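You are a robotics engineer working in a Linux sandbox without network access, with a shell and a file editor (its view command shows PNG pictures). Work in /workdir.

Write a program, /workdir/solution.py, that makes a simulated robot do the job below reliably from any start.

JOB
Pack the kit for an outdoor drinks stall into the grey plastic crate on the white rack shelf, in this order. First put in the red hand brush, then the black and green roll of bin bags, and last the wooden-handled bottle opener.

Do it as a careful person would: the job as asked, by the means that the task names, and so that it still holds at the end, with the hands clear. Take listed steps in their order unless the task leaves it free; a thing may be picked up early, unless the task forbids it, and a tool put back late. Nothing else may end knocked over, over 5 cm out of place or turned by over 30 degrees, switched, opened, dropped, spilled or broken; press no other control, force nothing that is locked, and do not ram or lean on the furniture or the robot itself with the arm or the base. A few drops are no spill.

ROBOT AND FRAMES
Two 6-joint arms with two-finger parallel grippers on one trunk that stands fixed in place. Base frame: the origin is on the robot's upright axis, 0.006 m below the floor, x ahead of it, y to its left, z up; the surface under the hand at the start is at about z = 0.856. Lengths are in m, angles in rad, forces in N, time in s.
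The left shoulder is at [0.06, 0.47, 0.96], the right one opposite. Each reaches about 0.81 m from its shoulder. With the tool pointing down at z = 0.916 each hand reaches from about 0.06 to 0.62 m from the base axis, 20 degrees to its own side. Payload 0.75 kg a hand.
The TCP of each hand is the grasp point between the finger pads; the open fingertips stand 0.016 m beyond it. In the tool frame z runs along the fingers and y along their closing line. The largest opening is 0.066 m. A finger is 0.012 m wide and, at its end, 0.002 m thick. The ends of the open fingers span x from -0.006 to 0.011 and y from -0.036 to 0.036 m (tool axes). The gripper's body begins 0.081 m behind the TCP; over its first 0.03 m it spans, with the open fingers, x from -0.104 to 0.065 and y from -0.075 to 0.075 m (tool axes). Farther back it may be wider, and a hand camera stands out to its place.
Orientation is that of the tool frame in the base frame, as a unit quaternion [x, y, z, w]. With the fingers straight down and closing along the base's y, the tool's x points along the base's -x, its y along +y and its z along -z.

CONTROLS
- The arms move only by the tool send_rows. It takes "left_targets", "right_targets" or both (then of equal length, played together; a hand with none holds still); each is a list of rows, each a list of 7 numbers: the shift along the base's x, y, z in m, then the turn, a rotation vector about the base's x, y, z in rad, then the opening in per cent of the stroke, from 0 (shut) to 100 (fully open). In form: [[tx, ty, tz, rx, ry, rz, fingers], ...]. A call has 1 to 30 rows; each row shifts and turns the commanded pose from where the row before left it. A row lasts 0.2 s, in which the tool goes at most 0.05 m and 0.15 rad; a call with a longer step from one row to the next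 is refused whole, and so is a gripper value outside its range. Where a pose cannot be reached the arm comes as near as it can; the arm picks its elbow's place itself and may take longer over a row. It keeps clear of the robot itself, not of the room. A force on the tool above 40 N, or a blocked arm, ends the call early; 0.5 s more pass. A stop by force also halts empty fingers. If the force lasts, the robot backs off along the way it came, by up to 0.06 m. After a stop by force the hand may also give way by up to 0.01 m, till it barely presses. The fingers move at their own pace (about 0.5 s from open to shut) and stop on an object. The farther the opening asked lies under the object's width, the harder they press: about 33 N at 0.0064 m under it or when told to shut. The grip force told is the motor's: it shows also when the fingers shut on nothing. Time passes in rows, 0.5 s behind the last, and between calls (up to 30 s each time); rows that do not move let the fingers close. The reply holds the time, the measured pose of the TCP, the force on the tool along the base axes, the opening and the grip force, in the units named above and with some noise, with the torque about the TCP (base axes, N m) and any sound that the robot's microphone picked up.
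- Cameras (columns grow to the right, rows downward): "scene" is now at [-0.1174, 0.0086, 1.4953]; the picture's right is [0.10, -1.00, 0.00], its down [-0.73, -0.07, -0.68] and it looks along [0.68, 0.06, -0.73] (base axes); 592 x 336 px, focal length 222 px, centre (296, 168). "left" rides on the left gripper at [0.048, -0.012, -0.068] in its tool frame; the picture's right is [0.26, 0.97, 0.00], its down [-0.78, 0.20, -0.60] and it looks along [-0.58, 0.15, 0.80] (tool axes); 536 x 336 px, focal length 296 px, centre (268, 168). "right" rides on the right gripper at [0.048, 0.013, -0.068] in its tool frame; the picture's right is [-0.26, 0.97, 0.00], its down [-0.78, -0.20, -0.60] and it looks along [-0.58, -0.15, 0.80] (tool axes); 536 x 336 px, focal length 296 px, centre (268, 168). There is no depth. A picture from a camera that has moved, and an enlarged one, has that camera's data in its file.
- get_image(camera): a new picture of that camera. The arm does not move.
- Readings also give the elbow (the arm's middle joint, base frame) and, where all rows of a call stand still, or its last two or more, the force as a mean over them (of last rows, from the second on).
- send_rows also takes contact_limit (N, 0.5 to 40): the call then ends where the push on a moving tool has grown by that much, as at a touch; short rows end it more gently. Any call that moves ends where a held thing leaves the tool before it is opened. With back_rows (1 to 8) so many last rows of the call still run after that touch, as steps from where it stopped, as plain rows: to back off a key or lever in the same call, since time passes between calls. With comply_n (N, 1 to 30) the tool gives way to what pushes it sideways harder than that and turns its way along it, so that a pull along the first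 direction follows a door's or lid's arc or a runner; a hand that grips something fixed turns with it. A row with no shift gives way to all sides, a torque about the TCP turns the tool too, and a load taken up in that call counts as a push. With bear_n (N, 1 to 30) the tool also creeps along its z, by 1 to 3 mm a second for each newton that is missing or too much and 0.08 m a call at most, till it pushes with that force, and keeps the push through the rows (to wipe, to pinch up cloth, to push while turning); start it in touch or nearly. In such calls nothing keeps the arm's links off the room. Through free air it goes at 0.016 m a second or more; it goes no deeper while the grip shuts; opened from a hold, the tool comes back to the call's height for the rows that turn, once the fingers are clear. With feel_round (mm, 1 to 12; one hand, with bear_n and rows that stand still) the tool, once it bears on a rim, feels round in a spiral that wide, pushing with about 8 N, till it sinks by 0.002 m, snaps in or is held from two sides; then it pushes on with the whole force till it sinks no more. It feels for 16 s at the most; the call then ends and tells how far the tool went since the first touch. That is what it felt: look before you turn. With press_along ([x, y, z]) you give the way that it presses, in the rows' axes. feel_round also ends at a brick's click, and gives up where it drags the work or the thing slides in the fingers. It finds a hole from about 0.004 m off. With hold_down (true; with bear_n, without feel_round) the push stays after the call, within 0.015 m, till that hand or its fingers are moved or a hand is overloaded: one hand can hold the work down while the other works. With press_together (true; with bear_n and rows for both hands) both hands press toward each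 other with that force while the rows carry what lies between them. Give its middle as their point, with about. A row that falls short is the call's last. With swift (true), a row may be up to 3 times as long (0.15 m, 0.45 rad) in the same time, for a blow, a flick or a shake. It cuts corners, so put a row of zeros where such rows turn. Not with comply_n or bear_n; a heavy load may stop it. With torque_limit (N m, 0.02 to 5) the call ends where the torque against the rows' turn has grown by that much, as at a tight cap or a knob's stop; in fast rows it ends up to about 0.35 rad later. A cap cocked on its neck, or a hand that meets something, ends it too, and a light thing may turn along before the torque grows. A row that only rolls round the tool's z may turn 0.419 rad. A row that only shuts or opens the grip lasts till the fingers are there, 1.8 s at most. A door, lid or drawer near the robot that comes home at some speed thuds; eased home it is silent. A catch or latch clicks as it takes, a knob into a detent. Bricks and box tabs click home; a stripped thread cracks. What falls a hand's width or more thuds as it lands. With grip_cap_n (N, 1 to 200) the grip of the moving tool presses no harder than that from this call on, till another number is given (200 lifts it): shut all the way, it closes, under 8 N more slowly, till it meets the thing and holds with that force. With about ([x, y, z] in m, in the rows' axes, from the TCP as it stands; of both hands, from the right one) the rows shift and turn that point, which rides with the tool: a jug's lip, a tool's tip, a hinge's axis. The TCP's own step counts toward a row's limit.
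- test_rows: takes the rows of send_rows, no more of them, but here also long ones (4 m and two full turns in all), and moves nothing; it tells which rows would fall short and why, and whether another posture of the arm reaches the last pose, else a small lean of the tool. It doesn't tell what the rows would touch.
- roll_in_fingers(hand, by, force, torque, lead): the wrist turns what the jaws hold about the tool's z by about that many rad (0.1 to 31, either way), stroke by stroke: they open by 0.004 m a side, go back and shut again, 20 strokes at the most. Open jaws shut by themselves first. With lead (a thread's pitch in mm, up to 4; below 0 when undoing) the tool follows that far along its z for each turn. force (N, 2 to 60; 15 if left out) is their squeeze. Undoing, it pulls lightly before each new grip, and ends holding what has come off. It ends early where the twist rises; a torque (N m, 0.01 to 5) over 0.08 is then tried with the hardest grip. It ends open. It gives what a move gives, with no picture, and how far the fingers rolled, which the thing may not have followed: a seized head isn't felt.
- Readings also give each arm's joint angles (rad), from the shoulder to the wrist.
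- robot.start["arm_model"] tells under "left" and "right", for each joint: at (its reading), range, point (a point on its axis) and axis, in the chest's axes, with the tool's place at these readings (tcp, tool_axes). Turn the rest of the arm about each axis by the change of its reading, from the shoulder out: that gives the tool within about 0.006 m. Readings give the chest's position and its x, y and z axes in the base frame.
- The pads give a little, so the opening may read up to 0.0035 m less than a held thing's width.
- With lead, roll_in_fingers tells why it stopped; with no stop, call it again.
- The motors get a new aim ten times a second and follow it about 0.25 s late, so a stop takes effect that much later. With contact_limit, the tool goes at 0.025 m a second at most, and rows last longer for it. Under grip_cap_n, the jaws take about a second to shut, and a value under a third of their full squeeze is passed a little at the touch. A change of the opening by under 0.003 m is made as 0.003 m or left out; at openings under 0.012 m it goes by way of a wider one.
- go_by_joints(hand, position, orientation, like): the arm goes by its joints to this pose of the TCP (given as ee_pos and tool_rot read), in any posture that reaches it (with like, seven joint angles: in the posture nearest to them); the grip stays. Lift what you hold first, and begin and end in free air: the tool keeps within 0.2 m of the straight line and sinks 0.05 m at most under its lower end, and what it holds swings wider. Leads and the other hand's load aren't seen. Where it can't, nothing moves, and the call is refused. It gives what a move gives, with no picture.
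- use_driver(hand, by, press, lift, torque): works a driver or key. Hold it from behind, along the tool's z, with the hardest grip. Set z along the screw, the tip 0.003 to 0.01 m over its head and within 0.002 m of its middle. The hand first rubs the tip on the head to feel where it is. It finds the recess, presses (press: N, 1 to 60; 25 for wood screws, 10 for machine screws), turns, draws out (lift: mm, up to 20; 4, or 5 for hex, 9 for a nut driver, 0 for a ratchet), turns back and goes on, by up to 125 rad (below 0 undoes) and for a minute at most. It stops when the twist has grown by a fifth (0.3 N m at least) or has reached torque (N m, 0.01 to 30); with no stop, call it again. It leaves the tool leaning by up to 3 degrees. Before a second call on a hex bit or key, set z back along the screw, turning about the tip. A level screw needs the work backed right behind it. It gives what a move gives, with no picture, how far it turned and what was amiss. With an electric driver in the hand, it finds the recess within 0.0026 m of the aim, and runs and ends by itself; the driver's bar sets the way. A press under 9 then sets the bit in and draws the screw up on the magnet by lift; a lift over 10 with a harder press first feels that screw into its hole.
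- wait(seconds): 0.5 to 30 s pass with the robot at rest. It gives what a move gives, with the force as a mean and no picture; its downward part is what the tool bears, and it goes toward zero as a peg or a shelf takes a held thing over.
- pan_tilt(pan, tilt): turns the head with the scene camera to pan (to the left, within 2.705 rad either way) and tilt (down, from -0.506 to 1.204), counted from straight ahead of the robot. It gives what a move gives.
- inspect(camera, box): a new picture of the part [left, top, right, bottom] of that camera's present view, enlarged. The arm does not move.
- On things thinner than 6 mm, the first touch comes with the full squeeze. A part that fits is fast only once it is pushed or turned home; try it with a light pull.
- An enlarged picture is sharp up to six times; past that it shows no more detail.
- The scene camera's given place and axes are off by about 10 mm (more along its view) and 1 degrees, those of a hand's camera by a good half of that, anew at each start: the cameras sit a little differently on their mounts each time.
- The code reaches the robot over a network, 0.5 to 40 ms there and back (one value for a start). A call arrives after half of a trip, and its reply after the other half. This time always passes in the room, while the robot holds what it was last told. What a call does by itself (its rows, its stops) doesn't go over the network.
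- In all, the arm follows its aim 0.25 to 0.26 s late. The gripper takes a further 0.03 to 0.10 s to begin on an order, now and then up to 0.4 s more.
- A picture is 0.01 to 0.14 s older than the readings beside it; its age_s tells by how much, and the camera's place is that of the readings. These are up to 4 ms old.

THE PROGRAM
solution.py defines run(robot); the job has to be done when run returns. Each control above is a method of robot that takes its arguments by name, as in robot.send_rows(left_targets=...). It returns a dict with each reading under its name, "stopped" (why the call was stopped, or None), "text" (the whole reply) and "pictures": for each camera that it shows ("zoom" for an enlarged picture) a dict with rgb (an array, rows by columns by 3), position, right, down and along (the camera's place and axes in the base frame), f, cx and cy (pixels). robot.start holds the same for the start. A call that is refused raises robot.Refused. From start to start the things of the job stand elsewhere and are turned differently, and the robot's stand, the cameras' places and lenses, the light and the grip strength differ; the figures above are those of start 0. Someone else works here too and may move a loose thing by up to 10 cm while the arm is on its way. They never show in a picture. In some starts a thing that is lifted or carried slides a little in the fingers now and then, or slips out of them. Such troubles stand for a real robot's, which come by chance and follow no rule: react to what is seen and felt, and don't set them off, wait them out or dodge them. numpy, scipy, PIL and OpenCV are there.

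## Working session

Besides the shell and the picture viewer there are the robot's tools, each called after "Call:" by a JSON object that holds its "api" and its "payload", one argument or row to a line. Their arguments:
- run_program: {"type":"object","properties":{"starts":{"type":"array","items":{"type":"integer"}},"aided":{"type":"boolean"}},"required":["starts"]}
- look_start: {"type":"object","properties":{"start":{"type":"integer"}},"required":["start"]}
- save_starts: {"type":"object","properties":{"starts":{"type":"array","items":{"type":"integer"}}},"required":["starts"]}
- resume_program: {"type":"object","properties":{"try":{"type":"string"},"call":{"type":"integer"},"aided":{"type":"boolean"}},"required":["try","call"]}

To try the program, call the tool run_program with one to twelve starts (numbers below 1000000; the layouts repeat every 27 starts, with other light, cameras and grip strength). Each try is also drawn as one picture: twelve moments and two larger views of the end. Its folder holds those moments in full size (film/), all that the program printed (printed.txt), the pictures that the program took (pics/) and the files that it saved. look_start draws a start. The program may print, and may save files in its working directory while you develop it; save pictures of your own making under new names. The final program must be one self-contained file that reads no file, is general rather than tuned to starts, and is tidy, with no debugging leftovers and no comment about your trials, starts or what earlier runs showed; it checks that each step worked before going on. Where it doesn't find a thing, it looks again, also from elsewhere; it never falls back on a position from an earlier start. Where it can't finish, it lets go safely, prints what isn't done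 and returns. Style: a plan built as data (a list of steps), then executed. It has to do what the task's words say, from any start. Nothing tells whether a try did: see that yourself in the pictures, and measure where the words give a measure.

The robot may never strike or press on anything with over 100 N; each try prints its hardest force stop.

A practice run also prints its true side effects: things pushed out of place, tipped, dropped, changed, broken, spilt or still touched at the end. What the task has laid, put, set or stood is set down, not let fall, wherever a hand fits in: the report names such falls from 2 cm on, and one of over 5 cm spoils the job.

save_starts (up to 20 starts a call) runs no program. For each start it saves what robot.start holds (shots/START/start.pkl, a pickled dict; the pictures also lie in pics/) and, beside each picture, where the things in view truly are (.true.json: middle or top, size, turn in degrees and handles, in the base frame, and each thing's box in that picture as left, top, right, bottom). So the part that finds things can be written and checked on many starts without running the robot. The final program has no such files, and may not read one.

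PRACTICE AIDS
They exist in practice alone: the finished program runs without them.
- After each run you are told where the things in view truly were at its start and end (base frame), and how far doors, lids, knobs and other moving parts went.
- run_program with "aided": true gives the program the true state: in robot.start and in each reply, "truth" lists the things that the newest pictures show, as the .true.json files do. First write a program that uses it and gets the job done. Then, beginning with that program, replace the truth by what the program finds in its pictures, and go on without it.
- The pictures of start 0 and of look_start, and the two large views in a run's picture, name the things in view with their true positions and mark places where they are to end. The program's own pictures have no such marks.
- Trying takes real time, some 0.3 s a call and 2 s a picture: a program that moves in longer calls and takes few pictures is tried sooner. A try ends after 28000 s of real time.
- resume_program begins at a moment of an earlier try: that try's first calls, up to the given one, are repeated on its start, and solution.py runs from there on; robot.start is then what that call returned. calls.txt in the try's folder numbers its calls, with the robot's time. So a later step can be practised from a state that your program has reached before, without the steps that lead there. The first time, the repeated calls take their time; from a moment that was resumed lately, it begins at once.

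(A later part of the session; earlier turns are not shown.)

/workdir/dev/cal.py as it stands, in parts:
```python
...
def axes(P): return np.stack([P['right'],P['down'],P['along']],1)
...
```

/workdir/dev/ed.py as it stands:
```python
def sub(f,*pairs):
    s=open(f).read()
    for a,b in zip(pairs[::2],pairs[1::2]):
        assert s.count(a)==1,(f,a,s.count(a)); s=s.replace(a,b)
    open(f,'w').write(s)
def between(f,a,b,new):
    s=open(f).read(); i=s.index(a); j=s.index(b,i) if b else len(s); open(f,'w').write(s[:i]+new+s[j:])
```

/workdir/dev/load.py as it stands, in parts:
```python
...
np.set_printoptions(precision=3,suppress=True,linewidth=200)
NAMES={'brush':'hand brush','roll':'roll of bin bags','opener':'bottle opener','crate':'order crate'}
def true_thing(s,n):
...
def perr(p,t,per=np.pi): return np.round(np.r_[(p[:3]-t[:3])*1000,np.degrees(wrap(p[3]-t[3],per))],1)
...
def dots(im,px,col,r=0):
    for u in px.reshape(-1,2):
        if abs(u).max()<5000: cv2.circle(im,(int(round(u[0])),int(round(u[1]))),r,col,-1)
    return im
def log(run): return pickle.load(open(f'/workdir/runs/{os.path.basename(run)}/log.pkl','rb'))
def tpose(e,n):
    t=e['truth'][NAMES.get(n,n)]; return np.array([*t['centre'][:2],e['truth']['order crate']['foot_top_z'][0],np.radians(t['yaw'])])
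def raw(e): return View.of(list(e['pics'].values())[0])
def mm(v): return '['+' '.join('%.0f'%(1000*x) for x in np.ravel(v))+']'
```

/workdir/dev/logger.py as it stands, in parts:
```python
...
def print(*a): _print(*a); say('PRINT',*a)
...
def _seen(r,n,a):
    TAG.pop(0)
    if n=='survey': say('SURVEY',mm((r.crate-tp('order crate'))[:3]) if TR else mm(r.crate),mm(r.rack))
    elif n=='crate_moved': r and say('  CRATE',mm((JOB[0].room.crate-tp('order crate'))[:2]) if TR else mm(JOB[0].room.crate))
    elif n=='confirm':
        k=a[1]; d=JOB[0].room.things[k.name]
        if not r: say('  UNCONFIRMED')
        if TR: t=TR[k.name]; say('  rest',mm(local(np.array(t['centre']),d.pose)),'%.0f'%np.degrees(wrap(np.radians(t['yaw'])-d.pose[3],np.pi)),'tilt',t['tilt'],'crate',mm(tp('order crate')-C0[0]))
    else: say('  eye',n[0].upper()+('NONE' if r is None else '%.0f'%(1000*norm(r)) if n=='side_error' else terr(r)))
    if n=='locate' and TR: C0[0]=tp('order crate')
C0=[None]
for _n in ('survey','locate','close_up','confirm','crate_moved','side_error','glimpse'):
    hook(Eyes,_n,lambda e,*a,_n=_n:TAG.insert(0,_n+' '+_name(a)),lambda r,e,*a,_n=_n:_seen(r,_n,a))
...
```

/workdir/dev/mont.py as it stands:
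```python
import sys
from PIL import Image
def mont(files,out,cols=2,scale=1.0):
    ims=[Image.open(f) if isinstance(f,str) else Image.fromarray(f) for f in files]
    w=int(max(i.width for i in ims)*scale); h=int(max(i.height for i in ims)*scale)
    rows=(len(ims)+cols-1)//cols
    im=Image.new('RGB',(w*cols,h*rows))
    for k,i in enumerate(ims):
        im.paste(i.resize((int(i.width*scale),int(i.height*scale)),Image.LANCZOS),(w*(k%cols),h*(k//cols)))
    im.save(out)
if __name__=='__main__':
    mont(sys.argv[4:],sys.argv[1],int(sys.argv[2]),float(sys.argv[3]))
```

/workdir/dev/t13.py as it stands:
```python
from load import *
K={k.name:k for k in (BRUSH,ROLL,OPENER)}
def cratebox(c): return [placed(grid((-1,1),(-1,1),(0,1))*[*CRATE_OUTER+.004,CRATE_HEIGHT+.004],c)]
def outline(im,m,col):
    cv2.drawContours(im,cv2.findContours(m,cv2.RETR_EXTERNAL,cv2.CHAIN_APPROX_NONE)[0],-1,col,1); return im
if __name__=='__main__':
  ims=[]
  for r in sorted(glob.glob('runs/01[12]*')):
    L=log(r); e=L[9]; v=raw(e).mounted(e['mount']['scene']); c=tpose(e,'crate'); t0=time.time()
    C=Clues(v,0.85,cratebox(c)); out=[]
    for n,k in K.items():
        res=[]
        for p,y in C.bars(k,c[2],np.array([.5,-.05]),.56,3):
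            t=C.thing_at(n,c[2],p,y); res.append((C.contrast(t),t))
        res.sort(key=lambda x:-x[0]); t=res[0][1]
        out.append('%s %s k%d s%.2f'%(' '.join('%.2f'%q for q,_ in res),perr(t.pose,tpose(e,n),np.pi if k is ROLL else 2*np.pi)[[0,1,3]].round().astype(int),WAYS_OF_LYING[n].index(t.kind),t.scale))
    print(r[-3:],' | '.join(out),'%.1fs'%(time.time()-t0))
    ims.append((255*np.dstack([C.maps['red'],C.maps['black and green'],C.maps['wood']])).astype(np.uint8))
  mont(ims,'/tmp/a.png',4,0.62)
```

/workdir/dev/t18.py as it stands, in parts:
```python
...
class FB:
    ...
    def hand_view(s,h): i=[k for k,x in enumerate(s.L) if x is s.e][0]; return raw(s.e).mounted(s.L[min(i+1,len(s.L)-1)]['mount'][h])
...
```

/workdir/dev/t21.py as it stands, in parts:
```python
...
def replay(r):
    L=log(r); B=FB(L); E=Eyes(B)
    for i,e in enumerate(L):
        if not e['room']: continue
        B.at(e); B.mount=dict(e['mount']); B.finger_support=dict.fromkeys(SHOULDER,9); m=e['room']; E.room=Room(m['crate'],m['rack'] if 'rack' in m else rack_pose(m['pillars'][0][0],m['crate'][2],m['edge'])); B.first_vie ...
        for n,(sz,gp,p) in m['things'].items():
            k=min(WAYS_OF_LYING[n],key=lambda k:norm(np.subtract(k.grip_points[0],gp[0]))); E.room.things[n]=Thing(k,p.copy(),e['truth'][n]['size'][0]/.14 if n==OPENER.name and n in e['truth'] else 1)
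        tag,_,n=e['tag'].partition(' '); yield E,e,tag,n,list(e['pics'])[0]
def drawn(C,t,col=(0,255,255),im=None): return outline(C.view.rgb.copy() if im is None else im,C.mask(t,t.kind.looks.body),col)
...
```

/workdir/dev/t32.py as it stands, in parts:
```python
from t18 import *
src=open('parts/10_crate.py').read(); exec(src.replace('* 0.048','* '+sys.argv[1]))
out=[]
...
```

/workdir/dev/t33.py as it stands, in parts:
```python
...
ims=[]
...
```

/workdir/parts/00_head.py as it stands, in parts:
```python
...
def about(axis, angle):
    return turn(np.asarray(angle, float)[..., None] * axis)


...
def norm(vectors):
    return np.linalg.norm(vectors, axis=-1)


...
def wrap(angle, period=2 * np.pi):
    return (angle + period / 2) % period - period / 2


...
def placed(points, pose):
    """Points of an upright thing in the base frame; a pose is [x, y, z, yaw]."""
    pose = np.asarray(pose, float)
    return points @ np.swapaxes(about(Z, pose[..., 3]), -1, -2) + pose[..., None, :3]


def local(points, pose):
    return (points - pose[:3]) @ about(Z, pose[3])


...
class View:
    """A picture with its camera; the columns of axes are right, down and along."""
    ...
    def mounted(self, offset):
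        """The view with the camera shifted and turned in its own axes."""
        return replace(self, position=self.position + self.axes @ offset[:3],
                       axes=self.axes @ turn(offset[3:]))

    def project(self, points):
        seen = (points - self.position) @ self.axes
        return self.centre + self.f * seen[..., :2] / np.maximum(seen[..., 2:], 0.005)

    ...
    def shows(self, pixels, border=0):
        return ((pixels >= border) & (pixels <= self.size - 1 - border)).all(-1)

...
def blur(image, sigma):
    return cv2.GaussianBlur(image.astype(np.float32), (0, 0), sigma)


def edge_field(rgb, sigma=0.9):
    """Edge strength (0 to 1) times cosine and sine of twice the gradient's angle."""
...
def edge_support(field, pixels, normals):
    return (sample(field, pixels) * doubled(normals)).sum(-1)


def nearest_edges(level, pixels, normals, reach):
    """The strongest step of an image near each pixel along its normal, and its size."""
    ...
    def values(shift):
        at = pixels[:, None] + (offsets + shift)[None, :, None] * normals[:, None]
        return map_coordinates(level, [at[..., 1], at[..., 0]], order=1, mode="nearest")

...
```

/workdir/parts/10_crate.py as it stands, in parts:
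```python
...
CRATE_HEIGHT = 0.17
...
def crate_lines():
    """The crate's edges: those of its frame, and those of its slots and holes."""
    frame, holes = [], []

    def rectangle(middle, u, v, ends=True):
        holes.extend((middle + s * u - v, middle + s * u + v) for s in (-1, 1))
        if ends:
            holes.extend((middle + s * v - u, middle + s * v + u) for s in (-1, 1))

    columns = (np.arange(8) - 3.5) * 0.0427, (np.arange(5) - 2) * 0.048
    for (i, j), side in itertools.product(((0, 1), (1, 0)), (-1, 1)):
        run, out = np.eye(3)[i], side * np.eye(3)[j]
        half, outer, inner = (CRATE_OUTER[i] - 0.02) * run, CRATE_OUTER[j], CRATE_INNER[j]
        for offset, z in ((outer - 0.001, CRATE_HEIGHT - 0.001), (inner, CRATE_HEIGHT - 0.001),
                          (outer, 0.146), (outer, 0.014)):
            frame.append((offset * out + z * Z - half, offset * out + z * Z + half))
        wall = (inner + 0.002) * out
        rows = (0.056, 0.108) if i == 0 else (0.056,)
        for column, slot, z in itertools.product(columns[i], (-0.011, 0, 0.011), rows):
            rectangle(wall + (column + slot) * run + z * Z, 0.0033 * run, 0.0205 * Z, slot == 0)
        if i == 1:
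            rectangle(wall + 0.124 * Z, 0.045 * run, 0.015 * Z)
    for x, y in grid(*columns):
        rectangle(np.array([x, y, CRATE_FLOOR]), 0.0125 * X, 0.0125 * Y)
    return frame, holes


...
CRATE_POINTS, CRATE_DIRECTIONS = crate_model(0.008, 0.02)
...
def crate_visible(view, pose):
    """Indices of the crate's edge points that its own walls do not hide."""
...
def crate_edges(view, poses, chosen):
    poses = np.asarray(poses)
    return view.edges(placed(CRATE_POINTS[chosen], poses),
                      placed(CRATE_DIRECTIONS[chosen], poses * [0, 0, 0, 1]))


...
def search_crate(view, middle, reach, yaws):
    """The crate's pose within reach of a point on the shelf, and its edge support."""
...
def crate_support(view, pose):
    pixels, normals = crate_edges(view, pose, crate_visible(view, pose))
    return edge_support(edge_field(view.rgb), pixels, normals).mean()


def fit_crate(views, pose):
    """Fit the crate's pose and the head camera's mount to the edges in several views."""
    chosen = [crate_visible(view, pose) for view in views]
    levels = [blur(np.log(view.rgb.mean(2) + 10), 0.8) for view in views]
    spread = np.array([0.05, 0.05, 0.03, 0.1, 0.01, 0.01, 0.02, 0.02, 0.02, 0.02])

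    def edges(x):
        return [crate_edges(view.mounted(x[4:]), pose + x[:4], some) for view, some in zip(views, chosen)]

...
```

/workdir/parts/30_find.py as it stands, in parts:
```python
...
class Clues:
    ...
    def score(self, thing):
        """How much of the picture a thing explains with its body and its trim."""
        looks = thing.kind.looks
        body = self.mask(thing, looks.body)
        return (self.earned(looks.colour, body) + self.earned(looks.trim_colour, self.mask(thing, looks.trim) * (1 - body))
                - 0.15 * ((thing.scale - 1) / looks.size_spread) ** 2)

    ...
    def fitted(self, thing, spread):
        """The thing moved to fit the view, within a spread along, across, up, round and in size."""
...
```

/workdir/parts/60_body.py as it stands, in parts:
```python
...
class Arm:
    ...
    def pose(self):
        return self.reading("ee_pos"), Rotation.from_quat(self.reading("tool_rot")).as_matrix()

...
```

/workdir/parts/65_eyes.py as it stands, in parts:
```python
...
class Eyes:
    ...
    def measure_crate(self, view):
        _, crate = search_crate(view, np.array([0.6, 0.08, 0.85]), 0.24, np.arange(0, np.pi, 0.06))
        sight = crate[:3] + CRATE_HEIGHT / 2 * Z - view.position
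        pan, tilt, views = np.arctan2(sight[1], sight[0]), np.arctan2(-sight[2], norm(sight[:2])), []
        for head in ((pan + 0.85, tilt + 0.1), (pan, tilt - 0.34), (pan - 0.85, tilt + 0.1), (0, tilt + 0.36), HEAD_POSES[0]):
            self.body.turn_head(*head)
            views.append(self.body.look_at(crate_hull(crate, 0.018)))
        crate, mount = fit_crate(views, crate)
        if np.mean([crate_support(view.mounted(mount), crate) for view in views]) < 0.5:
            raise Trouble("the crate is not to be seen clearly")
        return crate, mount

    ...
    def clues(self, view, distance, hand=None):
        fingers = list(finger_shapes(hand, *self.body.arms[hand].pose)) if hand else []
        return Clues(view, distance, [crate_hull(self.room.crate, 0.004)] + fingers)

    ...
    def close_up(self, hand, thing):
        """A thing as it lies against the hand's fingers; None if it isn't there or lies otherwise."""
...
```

View /tmp/a.png

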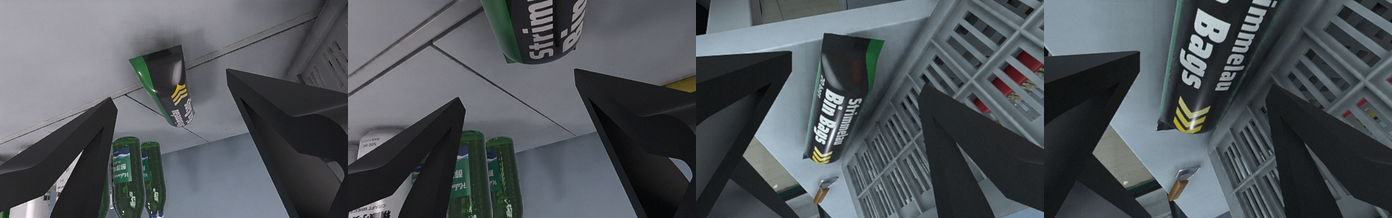

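```bash
cd /workdir/dev; export OMP_NUM_THREADS=1 OPENBLAS_NUM_THREADS=1; cat > t37.py <<'E'
from load import *
for r in sys.argv[1:]:
    try: L=log(r)
    except Exception: continue
    for a,b in zip(L,L[1:]):
        if not b['tag'].startswith(('close_up','side_error')): continue
        n=b['tag'].partition(' ')[2]
        for m in (n,'order crate'):
          if m in a['truth'] and m in b['truth']:
            d=np.subtract(b['truth'][m]['centre'],a['truth'][m]['centre'])
            if norm(d)>0.02:
                h=list(b['pics'])[0]; c=np.array(a['truth'][m]['centre'])
                print(r[-6:],m[:5],b['tag'][:14],mm(d),'dyaw',b['truth'][m]['yaw']-a['truth'][m]['yaw'],'dist before %.0f after %.0f'%(1000*norm(a['now'][h+'_ee_pos']-c),1000*norm(b['now'][h+'_ee_pos']-c)))
E
python3 t37.py ../runs/01[2-5]*
```

```text
tart57 roll  close_up roll  [65 48 -2] dyaw -13.0 dist before 477 after 83
tart63 roll  close_up roll  [10 76 -1] dyaw -2.0 dist before 492 after 84
tart74 roll  close_up roll  [63 -6 0] dyaw -5.0 dist before 390 after 88
art108 roll  close_up roll  [20 -62 -2] dyaw -18.0 dist before 589 after 152
art116 roll  close_up roll  [-99 -13 -2] dyaw 11.0 dist before 440 after 127
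art117 roll  close_up roll  [56 68 -1] dyaw 6.0 dist before 483 after 98
art118 roll  close_up roll  [-6 -74 0] dyaw 0.0 dist before 307 after 146
art120 roll  close_up roll  [-92 20 -2] dyaw -31.0 dist before 398 after 106
art121 roll  side_error rol [-61 23 0] dyaw -4.0 dist before 160 after 50
art122 roll  close_up roll  [50 -28 0] dyaw 1.0 dist before 374 after 141
art127 roll  close_up roll  [57 71 1] dyaw 5.0 dist before 577 after 102
art129 roll  side_error rol [16 60 0] dyaw -3.0 dist before 160 after 50
```

View /workdir/runs/015_start121/film/07_142s.png

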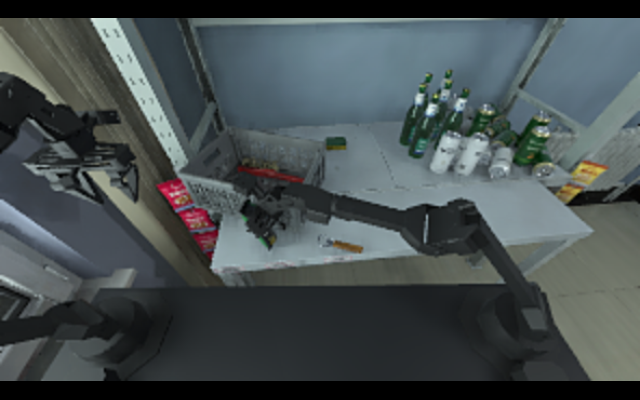

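```bash
cd /workdir/dev; export OMP_NUM_THREADS=1 OPENBLAS_NUM_THREADS=1; cat t18.py | head -30; cat > t38.py <<'E'
from t21 import *
res={}
for r in sys.argv[1:]:
    seen=None
    for E,e,tag,n,h in replay(r):
        if tag=='close_up': seen=E.close_up(h,E.room.things[n])
        if tag=='side_error' and seen:
            v=E.body.hand_view(h); C=E.clues(v,norm(seen.middle-v.position),h)
            al=about(Z,seen.pose[3])@X
            F=[C.fitted(replace(seen,pose=seen.pose+[*(s*al),0]),(0.004,0.01,0.003,0.05,0)) for s in (0,-.09,-.06,.06,.09)]
            sc=[C.score(f) for f in F]
            w=C.fitted(seen,(0.015,0.01,0.003,0.05,0))
            res.setdefault(n,[]).append('%s:%.0f/%.0f,%.0f'%(r[-3:],sc[0],max(sc[1:]),1000*local(w.pose[:3],seen.pose)[0]))
for n in res: print(n,' '.join(res[n]))
E
python3 t38.py ../runs/01[45]*
```

```text
from t13 import *
class FB:
    def __init__(s,L): s.L=L; s.arms={h:Arm(s,h) for h in SHOULDER}; s.mount={c:np.zeros(6) for c in ('scene',*SHOULDER)}; s.finger_support=dict.fromkeys(SHOULDER,.3)
    def at(s,e): s.e=e; s.now=e['now']
    def call(s,*a,**k): return dict(pictures=s.e['pics'])
    def turn_head(s,*a): pass
    def look_at(s,p): return raw(s.e).mounted(s.e['mount']['scene'])
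    def hand_view(s,h): i=[k for k,x in enumerate(s.L) if x is s.e][0]; return raw(s.e).mounted(s.L[min(i+1,len(s.L)-1)]['mount'][h])
def eyes_for(L):
    B=FB(L); E=Eyes(B); e=[e for e in L if e['tag'].startswith('locate')][0]; B.at(e); v=B.look_at(0); c=fit_crate([raw(x) for x in L[1:6]],tpose(e,'crate'))[0]; ed=find_edge(v,c)
    E.room=Room(c,pillars=[(find_post(v,c[2],ed),.06,2)],edge=ed); return B,E
def ie(t,e,n): return perr(t.pose,tpose(e,n),np.pi if n==ROLL.name else 2*np.pi)[[0,1,3]].round().astype(int)
if __name__=='__main__':
  ims=[]
  for r in sorted(glob.glob('runs/01[12]*')):
    L=log(r); B,E=eyes_for(L); print('\n'+r[-3:],end=' ')
    for a,e in zip(L,L[1:]):
        B.at(e); tag,_,n=e['tag'].partition(' '); h=list(e['pics'])[0]
        if n and e['truth'][n]['foot_top_z'][0]<.8 or n and n not in e['seen']: continue
        if tag=='survey' and h!='zoom': B.hand_view(h)
        if tag=='crate_moved':
            m=E.crate_moved(); d=perr(E.room.crate,tpose(e,'crate'))
            if m or abs(d).max()>9: print('CM',m,d,end=' ')
        if tag=='locate' and a['tag']==e['tag']:
            t=E.examined(Thing(K[n],tpose(e,n)))
            if t is None or abs(ie(t,e,n)).max()>12 or t.kind is not K[n]: print('Z',n[:4],t and (ie(t,e,n),WAYS_OF_LYING[n].index(t.kind)),end=' ')
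        if tag=='close_up' and len(sys.argv)>1:
            p=tpose(e,n); sc=e['truth'][n]['size'][0]/.14 if n==OPENER.name else 1
            if norm(p[:2]-e['room']['things'][n][2][:2])>.02: continue
            t=E.close_up(h,Thing(K[n],p,sc),.025); C=E.clues(B.hand_view(h),.17,h)
hand brush 108:15/12,-9 109:18/14,-4 110:13/10,-4 111:11/11,-0 112:7/6,-4 113:9/6,-5 114:11/11,11 115:16/14,-3 116:14/11,-0 117:9/8,7 118:4/4,7 119:3/4,-3 120:18/15,1 121:10/8,-11 122:16/12,3 123:11/9,6 126:12/11,9 127:12/10,-3 128:14/12,11 129:11/9,-15 130:11/9,0 131:15/12,7
roll of bin bags 108:20/17,-16 109:17/13,-9 109:15/12,-1 110:8/7,-6 111:10/9,-3 111:9/7,2 112:19/15,-2 112:4/4,8 113:9/9,-9 114:11/10,-15 114:13/11,-14 114:7/6,-10 115:7/7,-12 115:6/8,-22 116:9/8,5 117:9/9,3 117:10/8,-15 118:4/4,5 119:11/10,-3 119:5/5,6 119:6/6,-1 119:9/8,-12 120:8/6,-14 120:11/11,12 121:2/6,-32 121:11/9,10 122:18/14,4 122:4/5,10 123:11/9,2 123:10/9,5 124:12/11,1 124:3/3,2 126:7/7,9 128:18/14,11 128:5/4,15 129:4/5,-25 129:7/7,-1 130:8/8,-3 130:9/8,-2 131:12/11,-0
bottle opener 108:6/3,7 108:4/1,6 108:8/3,-3 109:8/3,1 109:8/4,-1 110:7/2,-1 110:5/0,-2 111:7/0,0 111:6/2,-7 113:7/2,0 113:4/2,3 114:5/2,7 115:5/0,-3 115:7/1,-5 116:6/3,5 117:8/3,1 117:6/1,-4 119:3/1,7 119:4/0,-5 120:7/2,-1 120:5/2,4 120:5/2,4 121:6/3,1 122:4/2,7 124:6/2,5 124:4/0,4 126:6/2,-1 126:6/1,-1 126:4/1,1 128:9/3,-1 128:9/3,-2 128:4/1,6 129:5/1,6 130:8/3,2 130:7/3,3 131:3/1,10
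```

```bash
cd /workdir/dev; export OMP_NUM_THREADS=1 OPENBLAS_NUM_THREADS=1; cat > t38.py <<'E'
from t21 import *
res={}; ims=[]
for r in sys.argv[1:]:
    seen=None
    for E,e,tag,n,h in replay(r):
        if tag=='close_up': seen=E.close_up(h,E.room.things[n])
        if tag=='side_error' and seen:
            v=E.body.hand_view(h); C=E.clues(v,norm(seen.middle-v.position),h)
            al=about(Z,seen.pose[3])@X; al*=np.sign(al@E.body.arms[h].pose[1][:,0])
            F=[C.fitted(replace(seen,pose=seen.pose+[*(s*al),0]),(0.03,0.01,0.003,0.05,0)) for s in (0,-.06,.06)]
            sc=[C.score(f)-0.15*(((f.middle-seen.middle)@al)/.03)**2 for f in F]
            w=F[np.argmax(sc)]; d=(w.middle-seen.middle)@al
            res.setdefault(n,[]).append('%s:%.0f,%.0f'%(r[-3:],1000*(F[0].middle-seen.middle)@al,1000*d))
            if abs(d)>.025: ims+=[drawn(C,seen,(255,0,255),drawn(C,w)),drawn(C,w,im=np.repeat((C.maps[w.kind.looks.colour]*255).astype(np.uint8)[...,None],3,2))]
for n in res: print(n,' '.join(res[n]))
mont(ims[:36],'/tmp/a.png',6,.5)
E
python3 t38.py ../runs/01[45]*
```

```text
hand brush 108:9,9 109:4,3 110:4,4 111:-0,-8 112:10,10 113:10,10 114:22,22 115:0,-8 116:0,0 117:9,9 118:18,18 119:23,46 120:1,1 121:12,12 122:6,6 123:13,13 126:14,14 127:3,3 128:13,13 129:16,16 130:-0,18 131:7,7
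roll of bin bags 108:-22,-18 109:9,9 109:1,1 110:6,6 111:5,1 111:-3,-3 112:-2,-11 112:-8,-8 113:-26,-34 114:16,16 114:14,14 114:19,19 115:-25,-25 115:-77,-77 116:5,5 117:6,6 117:21,21 118:6,2 119:7,7 119:9,9 119:3,3 119:12,12 120:16,8 120:-23,-23 121:68,68 121:13,13 122:4,4 122:-17,-17 123:2,2 123:6,6 124:-1,-1 124:-11,-11 126:29,29 128:11,8 128:24,24 129:60,60 129:3,3 130:10,10 130:-2,-2 131:0,0
bottle opener 108:7,5 108:7,7 108:4,4 109:1,0 109:-1,-1 110:1,3 110:2,2 111:-0,-0 111:-7,-7 113:0,0 113:3,3 114:9,6 115:3,3 115:4,4 116:5,5 117:1,1 117:4,4 119:8,7 119:5,4 120:-1,-1 120:4,4 120:6,4 121:1,1 122:7,6 124:5,6 124:4,5 126:-1,-1 126:-1,-1 126:1,-0 128:1,1 128:2,2 128:6,5 129:6,6 130:2,2 130:3,3 131:10,10
```

View /tmp/a.png

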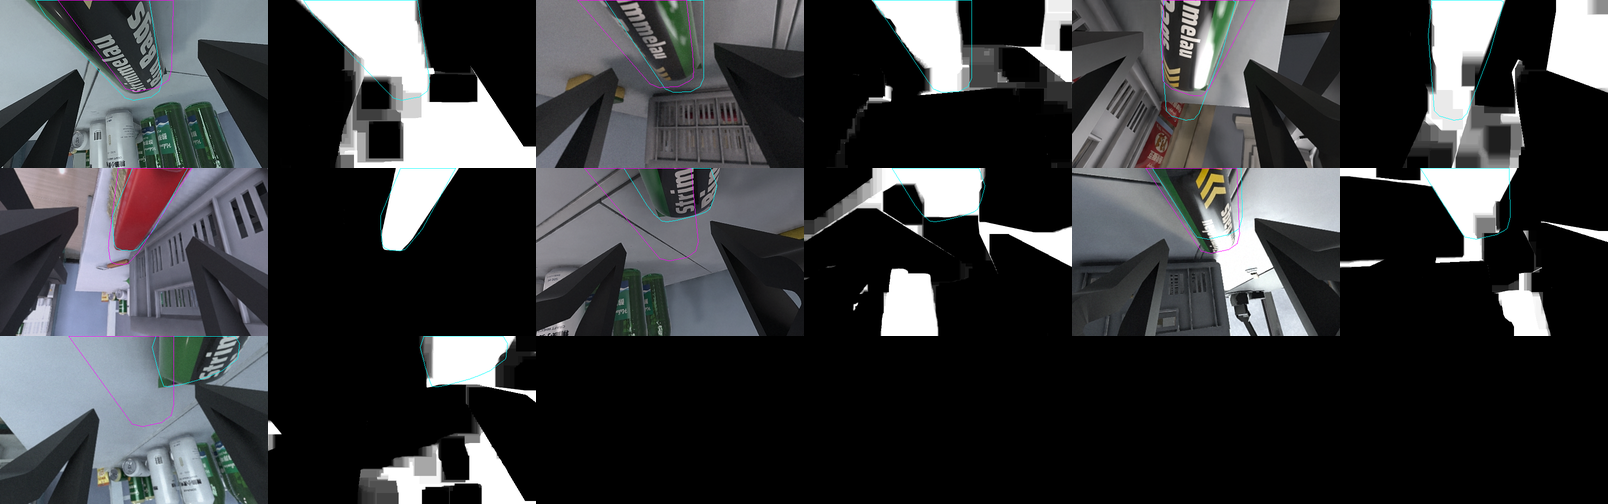

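```bash
cd /workdir/dev; export OMP_NUM_THREADS=1 OPENBLAS_NUM_THREADS=1; cat t33.py; cat t35.py; python3 - <<'E'
from load import *
L=log('015_start125'); ims=[]
tc=tpose(L[0],'crate')
for k in range(0,24,6):
    V=[raw(e) for e in L[k:k+6]]
    s,c=search_crate(V[0], np.array([0.6, 0.08, 0.85]), 0.24, np.arange(0, np.pi, 0.06))
    f,m=fit_crate(V[1:],c)
    print('%.2f'%s,perr(c,tc),perr(f,tc),mm(m),[round(float(crate_support(v.mounted(m),f)),2) for v in V[1:]])
    if k==0:
        for v in V:
            v=v.mounted(m); ims.append(dots(v.rgb.copy(),crate_edges(v,f,crate_visible(v,f))[0],(255,0,0)))
mont(ims,'/tmp/a.png',3,.8)
E
```

```text
from t18 import *
ims=[]
for r in sys.argv[1:]:
    L=log(r); V=[raw(x) for x in L[1:6]]; tp=tpose(L[5],'crate'); c,m=fit_crate(V,tp); v=V[4].mounted(m)
    k=1.8; im=cv2.resize(v.rgb,None,fx=k,fy=k,interpolation=cv2.INTER_CUBIC); px,_=crate_edges(v,c,crate_visible(v,c)); dots(im,(px+.5)*k-.5,(255,0,0),1); ims.append(im)
mont(ims,'/tmp/a.png',2,1)
from t18 import *
for r in sys.argv[1:]:
    L=log(r); V=[raw(x) for x in L[1:6]]; tp=tpose(L[5],'crate'); c,m=fit_crate(V,tp); print(r[-3:],mm((c-tp)[:3]),mm(m))
    LV=[blur(np.log(v.rgb.mean(2)+10),.8) for v in V]; CH=[crate_visible(v,c) for v in V]; x=np.r_[c[[0,1,3]],m]
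    for dz in (.012,.008,.004,0,-.004):
        P=lambda x:np.r_[x[:2],tp[2]+dz,x[2]]
        cur=[crate_edges(v.mounted(m),c,ch) for v,ch in zip(V,CH)]
        for _ in range(5):
            G=[nearest_edges(l,*e,max(1.5,.003*v.f)) for l,e,v in zip(LV,cur,V)]
            f=lambda x:np.concatenate([((crate_edges(v.mounted(x[3:]),P(x),ch)[0]-g)*e[1]).sum(1)*v.shows(e[0],4)*st/(st+.05) for v,ch,(g,st),e in zip(V,CH,G,cur)])
            s=least_squares(f,x,loss='soft_l1',f_scale=.5); x=s.x; cur=[crate_edges(v.mounted(x[3:]),P(x),ch) for v,ch in zip(V,CH)]
        print('   ',mm((P(x)-tp)[:3]),mm(x[3:]),'%.1f %.3f'%(s.cost,np.mean([crate_support(v.mounted(x[3:]),P(x)) for v in V])))
0.59 [-2.6 19.1 18.   0.5] [-4.2 -0.3  4.8  0.3] [8 4 4 -5 15 -3] [0.42, 0.45, 0.54, 0.49, 0.56]
0.57 [-4.6 19.1 18.   0.9] [-4.1 -0.1  4.7  0.3] [8 4 4 -5 15 -3] [0.42, 0.45, 0.55, 0.48, 0.56]
0.60 [ 4.2 17.5 21.   0.9] [-4.7  0.2  5.2  0.3] [8 5 4 -5 15 -4] [0.34, 0.44, 0.58, 0.5, 0.54]
0.56 [-6.6 20.7  9.   0.9] [-3.8 -0.3  4.6  0.3] [8 4 4 -6 15 -3] [0.47, 0.43, 0.47, 0.47, 0.53]
```

View /tmp/a.png

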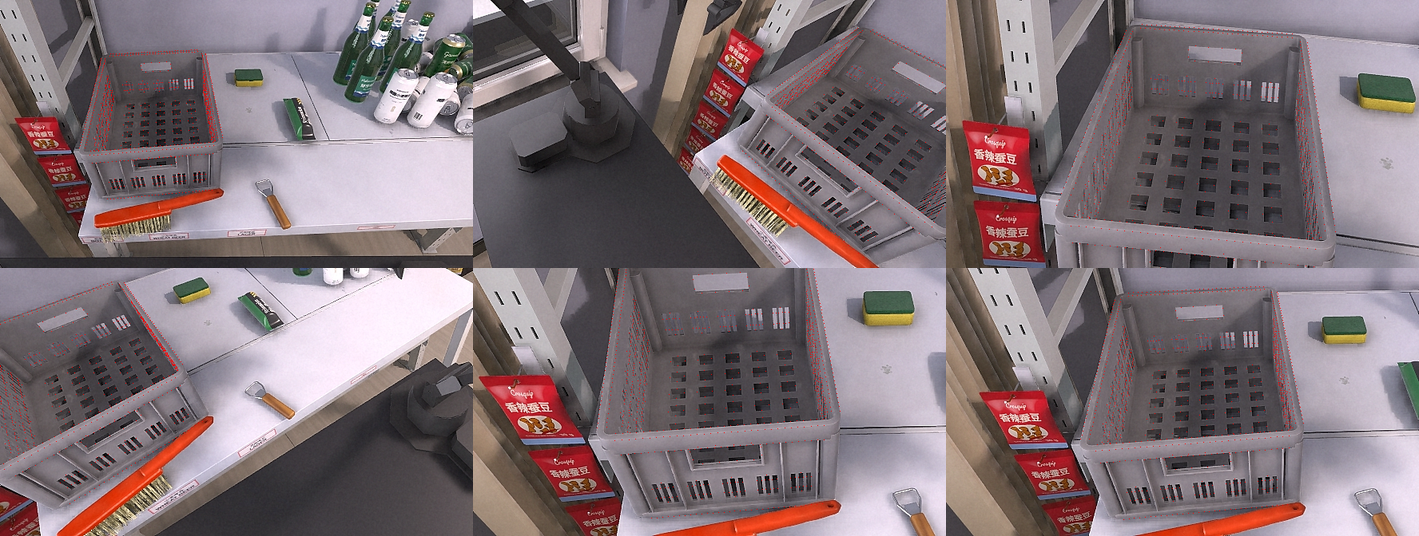

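```bash
cd /workdir; python3 - <<'E'
import sys; sys.path.insert(0,'dev')
from ed import *
sub('parts/10_crate.py','''    return edge_support(edge_field(view.rgb), pixels, normals).mean()
''','''    return edge_support(edge_field(view.rgb), pixels, normals).sum() / max(view.shows(pixels).sum(), 0.5 * len(pixels))
''')
sub('parts/65_eyes.py','for view in views]) < 0.5:','for view in views]) < 0.4:')
E
cd dev; export OMP_NUM_THREADS=1 OPENBLAS_NUM_THREADS=1; cat > t39.py <<'E'
from load import *
D=[]
for r in sorted(glob.glob('../runs/01[45]*')):
    L=log(r); V=[raw(e) for e in L[:6]]; tc=tpose(L[0],'crate')
    s,c=search_crate(V[0], np.array([0.6, 0.08, 0.85]), 0.24, np.arange(0, np.pi, 0.06))
    D.append((r[-3:],[vars(v) for v in V],tc,c,[e['now']['head pan, tilt'] for e in L[:6]]))
    f,m=fit_crate(V[1:],c); tc[3]=f[3]+wrap(tc[3]-f[3],np.pi); f2,m2=fit_crate(V[1:],tc)
    print(r[-3:],'%.2f'%s,mm((c-tc)[:3]),'|',mm((f-tc)[:3]),mm(m),np.array([crate_support(v.mounted(m),f) for v in V[1:]]).round(2),'|',mm((f2-tc)[:3]),'%.2f'%np.mean([crate_support(v.mounted(m2),f2) for v in V[1:]]))
pickle.dump(D,open('survey.pkl','wb'))
E
python3 t39.py
```

```text
108 0.67 [-6 -6 12] | [1 2 0] [-7 -7 11 -13 -2 3] [0.66 0.62 0.63 0.67 0.66] | [1 2 0] 0.65
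109 0.60 [-8 2 4] | [-6 0 7] [3 -6 2 -4 -2 4] [0.72 0.62 0.66 0.65 0.67] | [-6 1 7] 0.66
110 0.63 [-6 -7 -8] | [-1 3 -1] [-3 -3 -3 9 -9 5] [0.62 0.62 0.64 0.63 0.63] | [-1 3 -1] 0.63
111 0.62 [2 -17 -12] | [0 -0 1] [-6 -6 -8 3 -12 -1] [0.59 0.58 0.62 0.63 0.61] | [0 -1 1] 0.61
112 0.61 [-9 8 10] | [-1 -1 1] [1 -8 15 -11 8 -3] [0.6  0.67 0.57 0.65 0.64] | [-1 -1 0] 0.63
113 0.57 [-15 6 2] | [-0 0 0] [2 -7 7 3 4 11] [0.55 0.59 0.57 0.59 0.6 ] | [-3 1 5] 0.60
114 0.67 [-3 1 22] | [-6 -0 8] [0 11 11 0 2 -8] [0.73 0.71 0.75 0.66 0.71] | [-6 -0 7] 0.71
115 0.66 [4 -18 11] | [-6 -5 5] [0 -5 -15 -17 -11 -6] [0.7  0.7  0.75 0.73 0.72] | [-6 -5 5] 0.72
116 0.58 [-7 9 15] | [1 -0 -1] [-5 -11 -13 -23 11 -9] [0.69 0.68 0.65 0.69 0.69] | [1 -0 -1] 0.68
117 0.70 [11 -1 4] | [-9 -2 4] [3 5 -21 -9 1 -7] [0.73 0.73 0.74 0.74 0.75] | [-9 -1 7] 0.75
118 0.63 [16 -10 5] | [-1 -1 1] [-5 6 -11 -11 -4 -11] [0.6  0.6  0.62 0.62 0.63] | [-1 -1 1] 0.61
119 0.58 [5 -14 -2] | [-6 1 7] [-11 -6 -5 -7 -5 -5] [0.57 0.6  0.58 0.6  0.61] | [-6 1 7] 0.59
120 0.62 [-4 22 11] | [-5 0 5] [8 3 4 2 18 -8] [0.67 0.66 0.66 0.65 0.66] | [-7 -0 7] 0.67
121 0.63 [-11 16 23] | [-2 -1 1] [6 -1 17 -14 11 9] [0.61 0.59 0.69 0.64 0.62] | [-2 -1 1] 0.63
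122 0.61 [-12 13 4] | [-7 -1 6] [5 1 7 9 8 5] [0.66 0.62 0.77 0.7  0.68] | [-7 -1 6] 0.69
123 0.60 [-6 9 20] | [-1 -1 -1] [-0 3 2 -12 11 -7] [0.59 0.59 0.63 0.64 0.63] | [-1 -1 -1] 0.62
124 0.63 [-11 15 14] | [-1 1 1] [12 -1 14 -4 3 2] [0.65 0.65 0.63 0.71 0.68] | [-1 8 1] 0.53
125 0.59 [-3 19 18] | [-4 -0 5] [8 4 4 -5 15 -3] [0.56 0.51 0.62 0.54 0.56] | [-4 -0 4] 0.56
126 0.64 [21 -3 3] | [12 1 11] [2 -11 -21 -11 -5 -9] [0.56 0.65 0.53 0.71 0.67] | [15 14 10] 0.53
127 0.60 [-4 31 18] | [-1 2 -0] [8 -2 4 -14 24 -4] [0.59 0.55 0.61 0.58 0.57] | [1 3 4] 0.56
128 0.66 [3 -6 -12] | [-3 -2 1] [10 -4 -10 4 -14 -12] [0.57 0.65 0.57 0.67 0.65] | [-3 -2 1] 0.62
129 0.63 [24 0 2] | [-2 3 1] [-6 7 -22 -13 3 -2] [0.67 0.64 0.64 0.6  0.63] | [-2 3 1] 0.63
130 0.59 [-19 6 -4] | [-3 4 2] [1 -3 13 16 1 -7] [0.65 0.64 0.63 0.64 0.63] | [-6 8 -1] 0.62
131 0.61 [-8 8 5] | [0 -1 -0] [3 -6 7 -3 7 -7] [0.64 0.6  0.72 0.62 0.63] | [0 -1 -0] 0.64
```

```bash
cd /workdir/dev; export OMP_NUM_THREADS=1 OPENBLAS_NUM_THREADS=1; cat > t40.py <<'E'
from load import *
D=pickle.load(open('survey.pkl','rb'))
for n,V,tc,c,heads in D:
  if n in sys.argv[1:]:
    V=[View(**v) for v in V]; f,m=fit_crate(V[1:],c); print(n,mm(tc),mm(f-tc),mm(m))
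    P=np.r_[tc[:3],f[3]]
    for v,hd in zip(V[1:],heads[1:]):
        ch=crate_visible(v,f); l=blur(np.log(v.rgb.mean(2)+10),.8); cur=crate_edges(v.mounted(m),f,ch); x=m.copy()
        for _ in range(12):
            g,st=nearest_edges(l,*cur,max(2,.004*v.f))
            fn=lambda x:((crate_edges(v.mounted(x),P,ch)[0]-g)*cur[1]).sum(1)*v.shows(cur[0],4)*st/(st+.05)
            x=least_squares(fn,x,loss='soft_l1',f_scale=.5,x_scale=.01).x; cur=crate_edges(v.mounted(x),P,ch)
        print('  ',hd,'f %.1f'%v.f,mm(x),'world',mm(v.axes@x[:3]),'%.2f -> %.2f'%(crate_support(v.mounted(m),f),crate_support(v.mounted(x),P)))
E
python3 t40.py 126 122 120 121 131
```

```text
120 [699 171 845 2827] [-5 0 5 -3] [8 3 4 2 18 -8]
   [1.084, 0.689] f 567.4 [18 10 10 7 15 -9] world [16 -7 -14] 0.67 -> 0.63
   [0.234, 0.246] f 562.9 [13 9 9 4 15 -7] world [9 -11 -11] 0.66 -> 0.66
   [-0.616, 0.688] f 485.8 [4 6 8 4 20 -8] world [-1 -4 -10] 0.66 -> 0.66
   [0.002, 0.948] f 650.7 [12 1 14 1 13 -8] world [8 -12 -12] 0.65 -> 0.66
   [0.002, 0.801] f 702.3 [12 3 15 2 13 -8] world [8 -12 -13] 0.66 -> 0.66
121 [562 122 842 1518] [-2 -1 1 -10] [6 -1 17 -14 11 9]
   [1.054, 0.777] f 396.9 [3 3 20 -10 16 7] world [9 9 -16] 0.61 -> 0.63
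   [0.204, 0.337] f 560.5 [6 -4 23 -20 12 10] world [24 -1 -4] 0.59 -> 0.63
   [-0.644, 0.775] f 424.4 [4 -4 20 -17 10 4] world [12 -13 -11] 0.69 -> 0.69
   [0.002, 1.035] f 679.8 [5 -5 17 -18 12 9] world [13 -5 -12] 0.64 -> 0.64
   [0.002, 0.801] f 764.8 [5 -3 19 -16 12 9] world [16 -5 -12] 0.62 -> 0.63
122 [615 85 849 2950] [-7 -1 6 0] [5 1 7 9 8 5]
   [0.988, 0.757] f 465.9 [11 6 12 15 6 5] world [12 -2 -13] 0.66 -> 0.66
   [0.138, 0.318] f 713.7 [6 10 17 14 8 11] world [14 -5 -15] 0.62 -> 0.64
   [-0.712, 0.757] f 428.2 [2 2 16 7 4 6] world [7 -9 -12] 0.77 -> 0.74
   [0.0, 1.019] f 651.6 [6 -1 18 11 3 7] world [10 -6 -15] 0.70 -> 0.70
   [0.0, 0.801] f 656.4 [4 2 18 11 7 7] world [12 -4 -14] 0.68 -> 0.68
126 [564 5 844 1623] [12 1 11 8] [2 -11 -21 -11 -5 -9]
   [0.852, 0.78] f 419.9 [0 -4 -17 -17 -8 -5] world [-6 -8 15] 0.56 -> 0.63
   [0.003, 0.339] f 671.0 [6 -1 -18 -23 -8 -8] world [-16 -6 7] 0.65 -> 0.74
   [-0.845, 0.777] f 409.9 [7 -9 -18 -20 -2 -16] world [-10 -0 19] 0.53 -> 0.59
   [0.0, 1.038] f 713.0 [5 -1 -24 -21 -6 -10] world [-11 -5 22] 0.71 -> 0.75
   [0.0, 0.799] f 805.2 [5 -1 -23 -21 -7 -10] world [-15 -5 17] 0.67 -> 0.72
131 [511 -30 848 1606] [0 -1 -0 -3] [3 -6 7 -3 7 -7]
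   [0.813, 0.836] f 389.7 [1 -7 11 -7 9 -7] world [10 8 -3] 0.64 -> 0.67
   [-0.038, 0.394] f 738.2 [-0 -8 9 -7 9 -10] world [11 -0 4] 0.60 -> 0.57
   [-0.887, 0.836] f 389.7 [2 -7 5 -3 9 -10] world [4 -8 1] 0.72 -> 0.73
   [0.0, 1.094] f 744.2 [1 -5 7 -3 9 -7] world [8 -1 -3] 0.62 -> 0.62
   [0.0, 0.798] f 744.2 [0 -8 8 -7 9 -8] world [11 -0 -0] 0.63 -> 0.63
```

```bash
cd /workdir/dev; export OMP_NUM_THREADS=1 OPENBLAS_NUM_THREADS=1; cat > t41.py <<'E'
from load import *
D=pickle.load(open('survey.pkl','rb'))
P0,Dr=CRATE_POINTS,CRATE_DIRECTIONS; ax,ay,z=np.abs(P0).T; sx,sy=np.sign(P0[:,:2]).T
shortw=ax>.185; longw=ay>.135; floor=~shortw&~longw; rim=z>.165
G={}
for nm,w,a,vec,out in(('x',shortw,ax,sx[:,None]*X,.195),('y',longw,ay,sy[:,None]*Y,.145)):
    G['rimout'+nm]=(w&rim&(a>out))[:,None]*vec; G['rimin'+nm]=(w&rim&(a<out))[:,None]*vec
    G['band'+nm]=(w&(abs(z-.146)<1e-4)&(a>out))[:,None]*Z; G['foot'+nm]=(w&(abs(z-.014)<1e-4)&(a>out))[:,None]*Z
    sl=w&~rim&(a<out); G['slotd'+nm]=sl[:,None]*vec; G['slotz'+nm]=sl[:,None]*Z
    G['slotpitch'+nm]=sl[:,None]*(P0*(Y/.1 if nm=='x' else X/.15))
G['rimz']=rim[:,None]*Z; G['floorz']=floor[:,None]*Z; G['floorpx']=floor[:,None]*P0*X/.15; G['floorpy']=floor[:,None]*P0*Y/.1
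B=np.array(list(G.values())); H=0; b=0; runs=[]
for n,V,tc,c,heads in D:
    if n=='126': continue
    V=[View(**v) for v in V][1:]; f,m=fit_crate(V,c); J=[];R=[]
    for v in V:
        ch=crate_visible(v,f); l=blur(np.log(v.rgb.mean(2)+10),.8); px,nr=crate_edges(v.mounted(m),f,ch)
        g,st=nearest_edges(l,px,nr,max(2,.004*v.f)); w=v.shows(px,4)*st/(st+.05)
        fn=lambda x:((v.mounted(m+x[4:10]).project(placed((P0+np.tensordot(x[10:],B,1))[ch],f+x[:4]))-g)*nr).sum(1)*w
        r=fn(np.zeros(10+len(B))); R.append(r); J.append(np.array([(fn(e*1e-5)-r)/1e-5 for e in np.eye(10+len(B))]).T)
    runs.append((n,np.concatenate(J),np.concatenate(R),(tc-f)[:3]))
th=np.zeros(len(B))
def solve(J,r,it=8):
    x=np.zeros(J.shape[1])
    w=np.ones(len(r))
    for _ in range(it):
        x=-np.linalg.lstsq(J*w[:,None],r*w,rcond=None)[0]; w=(1+((r+J@x)/.5)**2)**-.25
    return x,w
for it in range(4):
    H=np.eye(len(B))/.001**2; b=0
    for n,J,r,d in runs:
        r=r+J[:,:3]@d; x,w=solve(J[:,3:10],r+J[:,10:]@th); A=J[:,3:10]*w[:,None]; Q=np.linalg.qr(A)[0]; M=J[:,10:]*w[:,None]; M=M-Q@(Q.T@M); H=H+M.T@M; b=b+M.T@(r*w)
    th=-np.linalg.solve(H,b)
print({k:round(1000*t,1) for k,t in zip(G,th.tolist())})
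for n,J,r,d in runs: print(n,mm(solve(J[:,:10],r)[0][:3]-d),mm(solve(J[:,:10],r+J[:,10:]@th)[0][:3]-d),end='; ')
E
python3 t41.py
```

```text
{'rimoutx': 0.2, 'riminx': 1.9, 'bandx': -0.2, 'footx': -1.1, 'slotdx': 0.4, 'slotzx': 0.1, 'slotpitchx': 0.3, 'rimouty': 0.1, 'riminy': 2.1, 'bandy': -0.1, 'footy': -0.7, 'slotdy': 0.9, 'slotzy': 0.3, 'slotpitchy': -0.4, 'rimz': 1.5, 'floorz': -0.1, 'floorpx': -0.6, 'floorpy': -0.2}
108 [-0 2 1] [1 2 -0]; 109 [-6 1 7] [-1 1 2]; 110 [-1 2 -0] [-0 2 -1]; 111 [0 -0 1] [1 -0 0]; 112 [-0 -1 1] [4 -1 -4]; 113 [-1 0 1] [2 0 -2]; 114 [-6 -1 8] [-1 1 2]; 115 [-6 -5 6] [-1 -3 1]; 116 [1 -0 -1] [1 0 -1]; 117 [-9 -1 5] [-4 0 1]; 118 [-1 -1 1] [-0 -1 0]; 119 [-6 1 7] [-0 3 1]; 120 [-6 0 6] [-1 1 2]; 121 [-2 -1 1] [-1 -0 0]; 122 [-7 -2 7] [-2 -1 2]; 123 [-1 -0 -0] [-0 -0 -1]; 124 [-2 1 1] [0 1 0]; 125 [-4 -0 5] [-0 0 1]; 127 [-2 2 -0] [0 2 -1]; 128 [-4 -2 2] [2 -2 -3]; 129 [-2 3 1] [-1 3 -0]; 130 [-4 3 3] [-2 3 1]; 131 [-0 -1 0] [1 -0 -1]; 
```

```bash
cd /workdir; python3 - <<'E'
import sys; sys.path.insert(0,'dev')
from ed import *
sub('parts/10_crate.py','* 0.0427,','* 0.04255,',
'''((outer - 0.001, CRATE_HEIGHT - 0.001), (inner, CRATE_HEIGHT - 0.001),
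                          (outer, 0.146), (outer, 0.014)):''','''((outer - 0.0007, CRATE_HEIGHT), (inner + 0.002, CRATE_HEIGHT), (outer, 0.146), (outer, 0.013)):''',
'wall = (inner + 0.002) * out','wall = (inner + 0.0027) * out')
E
cd dev; export OMP_NUM_THREADS=1 OPENBLAS_NUM_THREADS=1; cat > t42.py <<'E'
from load import *
import inspect
D=pickle.load(open('survey.pkl','rb'))
src=open('../parts/10_crate.py').read(); src=src[src.index('def fit_crate'):]
for a,b in zip(sys.argv[1::2],sys.argv[2::2]): assert a in src,a; src=src.replace(a,b)
exec(src); t=time.time(); E=[]; rng=np.random.default_rng(1); out=''
for n,V,tc,c,heads in D:
    V=[View(**v) for v in V][1:]; out+=n+' '
    for c0 in (c,c+rng.normal(size=4)*[.005,.005,.004,.008]):
        f,m=fit_crate(V,c0); E.append(norm((f-tc)[:3])); out+=mm((f-tc)[:3])+'%.2f '%np.mean([crate_support(v.mounted(m),f) for v in V])
print(out,'\nmean %.1f max %.1f'%(1000*np.mean(E),1000*max(E)),'%.1fs'%((time.time()-t)/len(E)))
E
python3 t42.py & python3 t42.py 'max(1.5, 0.003 * view.f)' 'max(2, 0.0045 * view.f)'; wait
```

```text
108 [0 2 1]0.70 [0 2 1]0.70 109 [-2 1 3]0.68 [-2 1 3]0.68 110 [-2 2 2]0.71 [-2 2 2]0.71 111 [-0 -1 2]0.65 [-0 -0 1]0.64 112 [3 -0 -3]0.64 [3 -0 -3]0.64 113 [-2 1 2]0.66 [-2 1 2]0.66 114 [-2 0 4]0.73 [-2 0 4]0.73 115 [-3 -3 2]0.73 [-2 -3 2]0.73 116 [-1 -0 1]0.76 [-1 -0 1]0.77 117 [-4 -0 3]0.79 [-4 -0 3]0.79 118 [-1 -0 2]0.70 [-1 -0 2]0.70 119 [-1 2 1]0.64 [-1 2 2]0.64 120 [-1 1 2]0.67 [-1 1 2]0.67 121 [-2 -0 2]0.70 [-2 -0 2]0.70 122 [-2 0 3]0.70 [-2 0 3]0.70 123 [-2 -0 3]0.74 [-2 -0 2]0.74 124 [-1 1 1]0.70 [-1 1 1]0.70 125 [-1 0 2]0.57 [-1 0 2]0.57 126 [24 17 17]0.50 [25 23 19]0.47 127 [-1 2 1]0.64 [-1 2 1]0.64 128 [-0 -2 -1]0.67 [-0 -2 -1]0.67 129 [-2 3 1]0.68 [1 1 4]0.65 130 [-3 3 3]0.67 [-3 3 3]0.67 131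 [-0 -0 1]0.70 [0 3 0]0.61  
mean 4.5 max 38.8 1.8s
108 [0 2 1]0.70 [0 2 1]0.70 109 [-1 1 2]0.68 [-1 1 2]0.68 110 [-2 2 2]0.71 [-2 2 1]0.71 111 [-1 -0 2]0.64 [-1 -0 2]0.64 112 [3 -0 -3]0.64 [3 -1 -3]0.64 113 [-1 1 1]0.67 [-1 1 1]0.67 114 [-3 0 4]0.73 [-3 0 4]0.73 115 [-5 -3 3]0.73 [-5 -3 3]0.73 116 [-1 -0 1]0.77 [-1 -0 1]0.77 117 [-6 1 4]0.79 [-6 1 4]0.79 118 [-1 -1 2]0.69 [-1 -1 2]0.69 119 [-2 2 2]0.64 [-2 2 2]0.64 120 [-1 0 2]0.67 [-1 0 2]0.67 121 [-2 -0 2]0.70 [-2 -0 2]0.70 122 [-3 -0 4]0.70 [-3 -0 4]0.70 123 [-2 -0 2]0.74 [-2 -0 2]0.74 124 [-1 0 1]0.69 [-1 0 1]0.69 125 [-1 0 2]0.57 [-1 0 2]0.57 126 [22 19 18]0.51 [28 15 19]0.47 127 [-1 2 0]0.63 [-1 2 0]0.63 128 [-1 -2 -0]0.67 [-1 -2 -0]0.66 129 [-2 3 1]0.68 [3 0 7]0.62 130 [-3 3 3]0.67 [-3 3 3]0.67 131 [-0 -0 1]0.70 [-1 3 1]0.61  
mean 4.7 max 37.1 1.9s
```

```bash
cd /workdir/dev; export OMP_NUM_THREADS=1 OPENBLAS_NUM_THREADS=1; sed -i "s/out+=mm((f-tc)\[:3\])+'%.2f '%np.mean(\[crate_support(v.mounted(m),f) for v in V\])/out+=(mm((f-tc)[:3]) if E[-1]>.0045 else '')+'%.0f '%(100*np.mean([crate_support(v.mounted(m),f) for v in V]))/" t42.py; python3 t42.py 'span(0.025 * view.f, 1.0)' 'span(0.045 * view.f, 1.0)' & python3 t42.py 'span(0.025 * view.f, 1.0)' 'span(0.045 * view.f, 1.0)' '1 + span(0.012, 0.012)' '1 + span(0.024, 0.012)'; wait
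```

```text
108 70 70 109 68 68 110 71 71 111 65 64 112 64 64 113 66 66 114 73 73 115 73 73 116 76 [-6 8 2]60 117 [-4 -0 3]79 [-5 -0 2]79 118 70 70 119 64 64 120 67 66 121 70 70 122 70 70 123 74 74 124 70 70 125 57 57 126 78 [25 25 18]45 127 64 64 128 67 67 129 68 68 130 [-3 3 3]67 [-3 3 3]67 131 70 61  
mean 4.0 max 39.8 4.0s
108 70 70 109 68 68 110 71 71 111 65 64 112 64 64 113 66 66 114 73 73 115 73 73 116 77 [1 5 -1]65 117 [-4 -0 3]79 [-5 -0 2]79 118 70 70 119 64 64 120 67 66 121 70 70 122 70 70 123 74 74 124 70 70 125 57 57 126 78 78 127 64 64 128 67 67 129 68 68 130 [-3 3 3]67 [-3 3 3]67 131 70 61  
mean 3.1 max 5.5 6.1s
```

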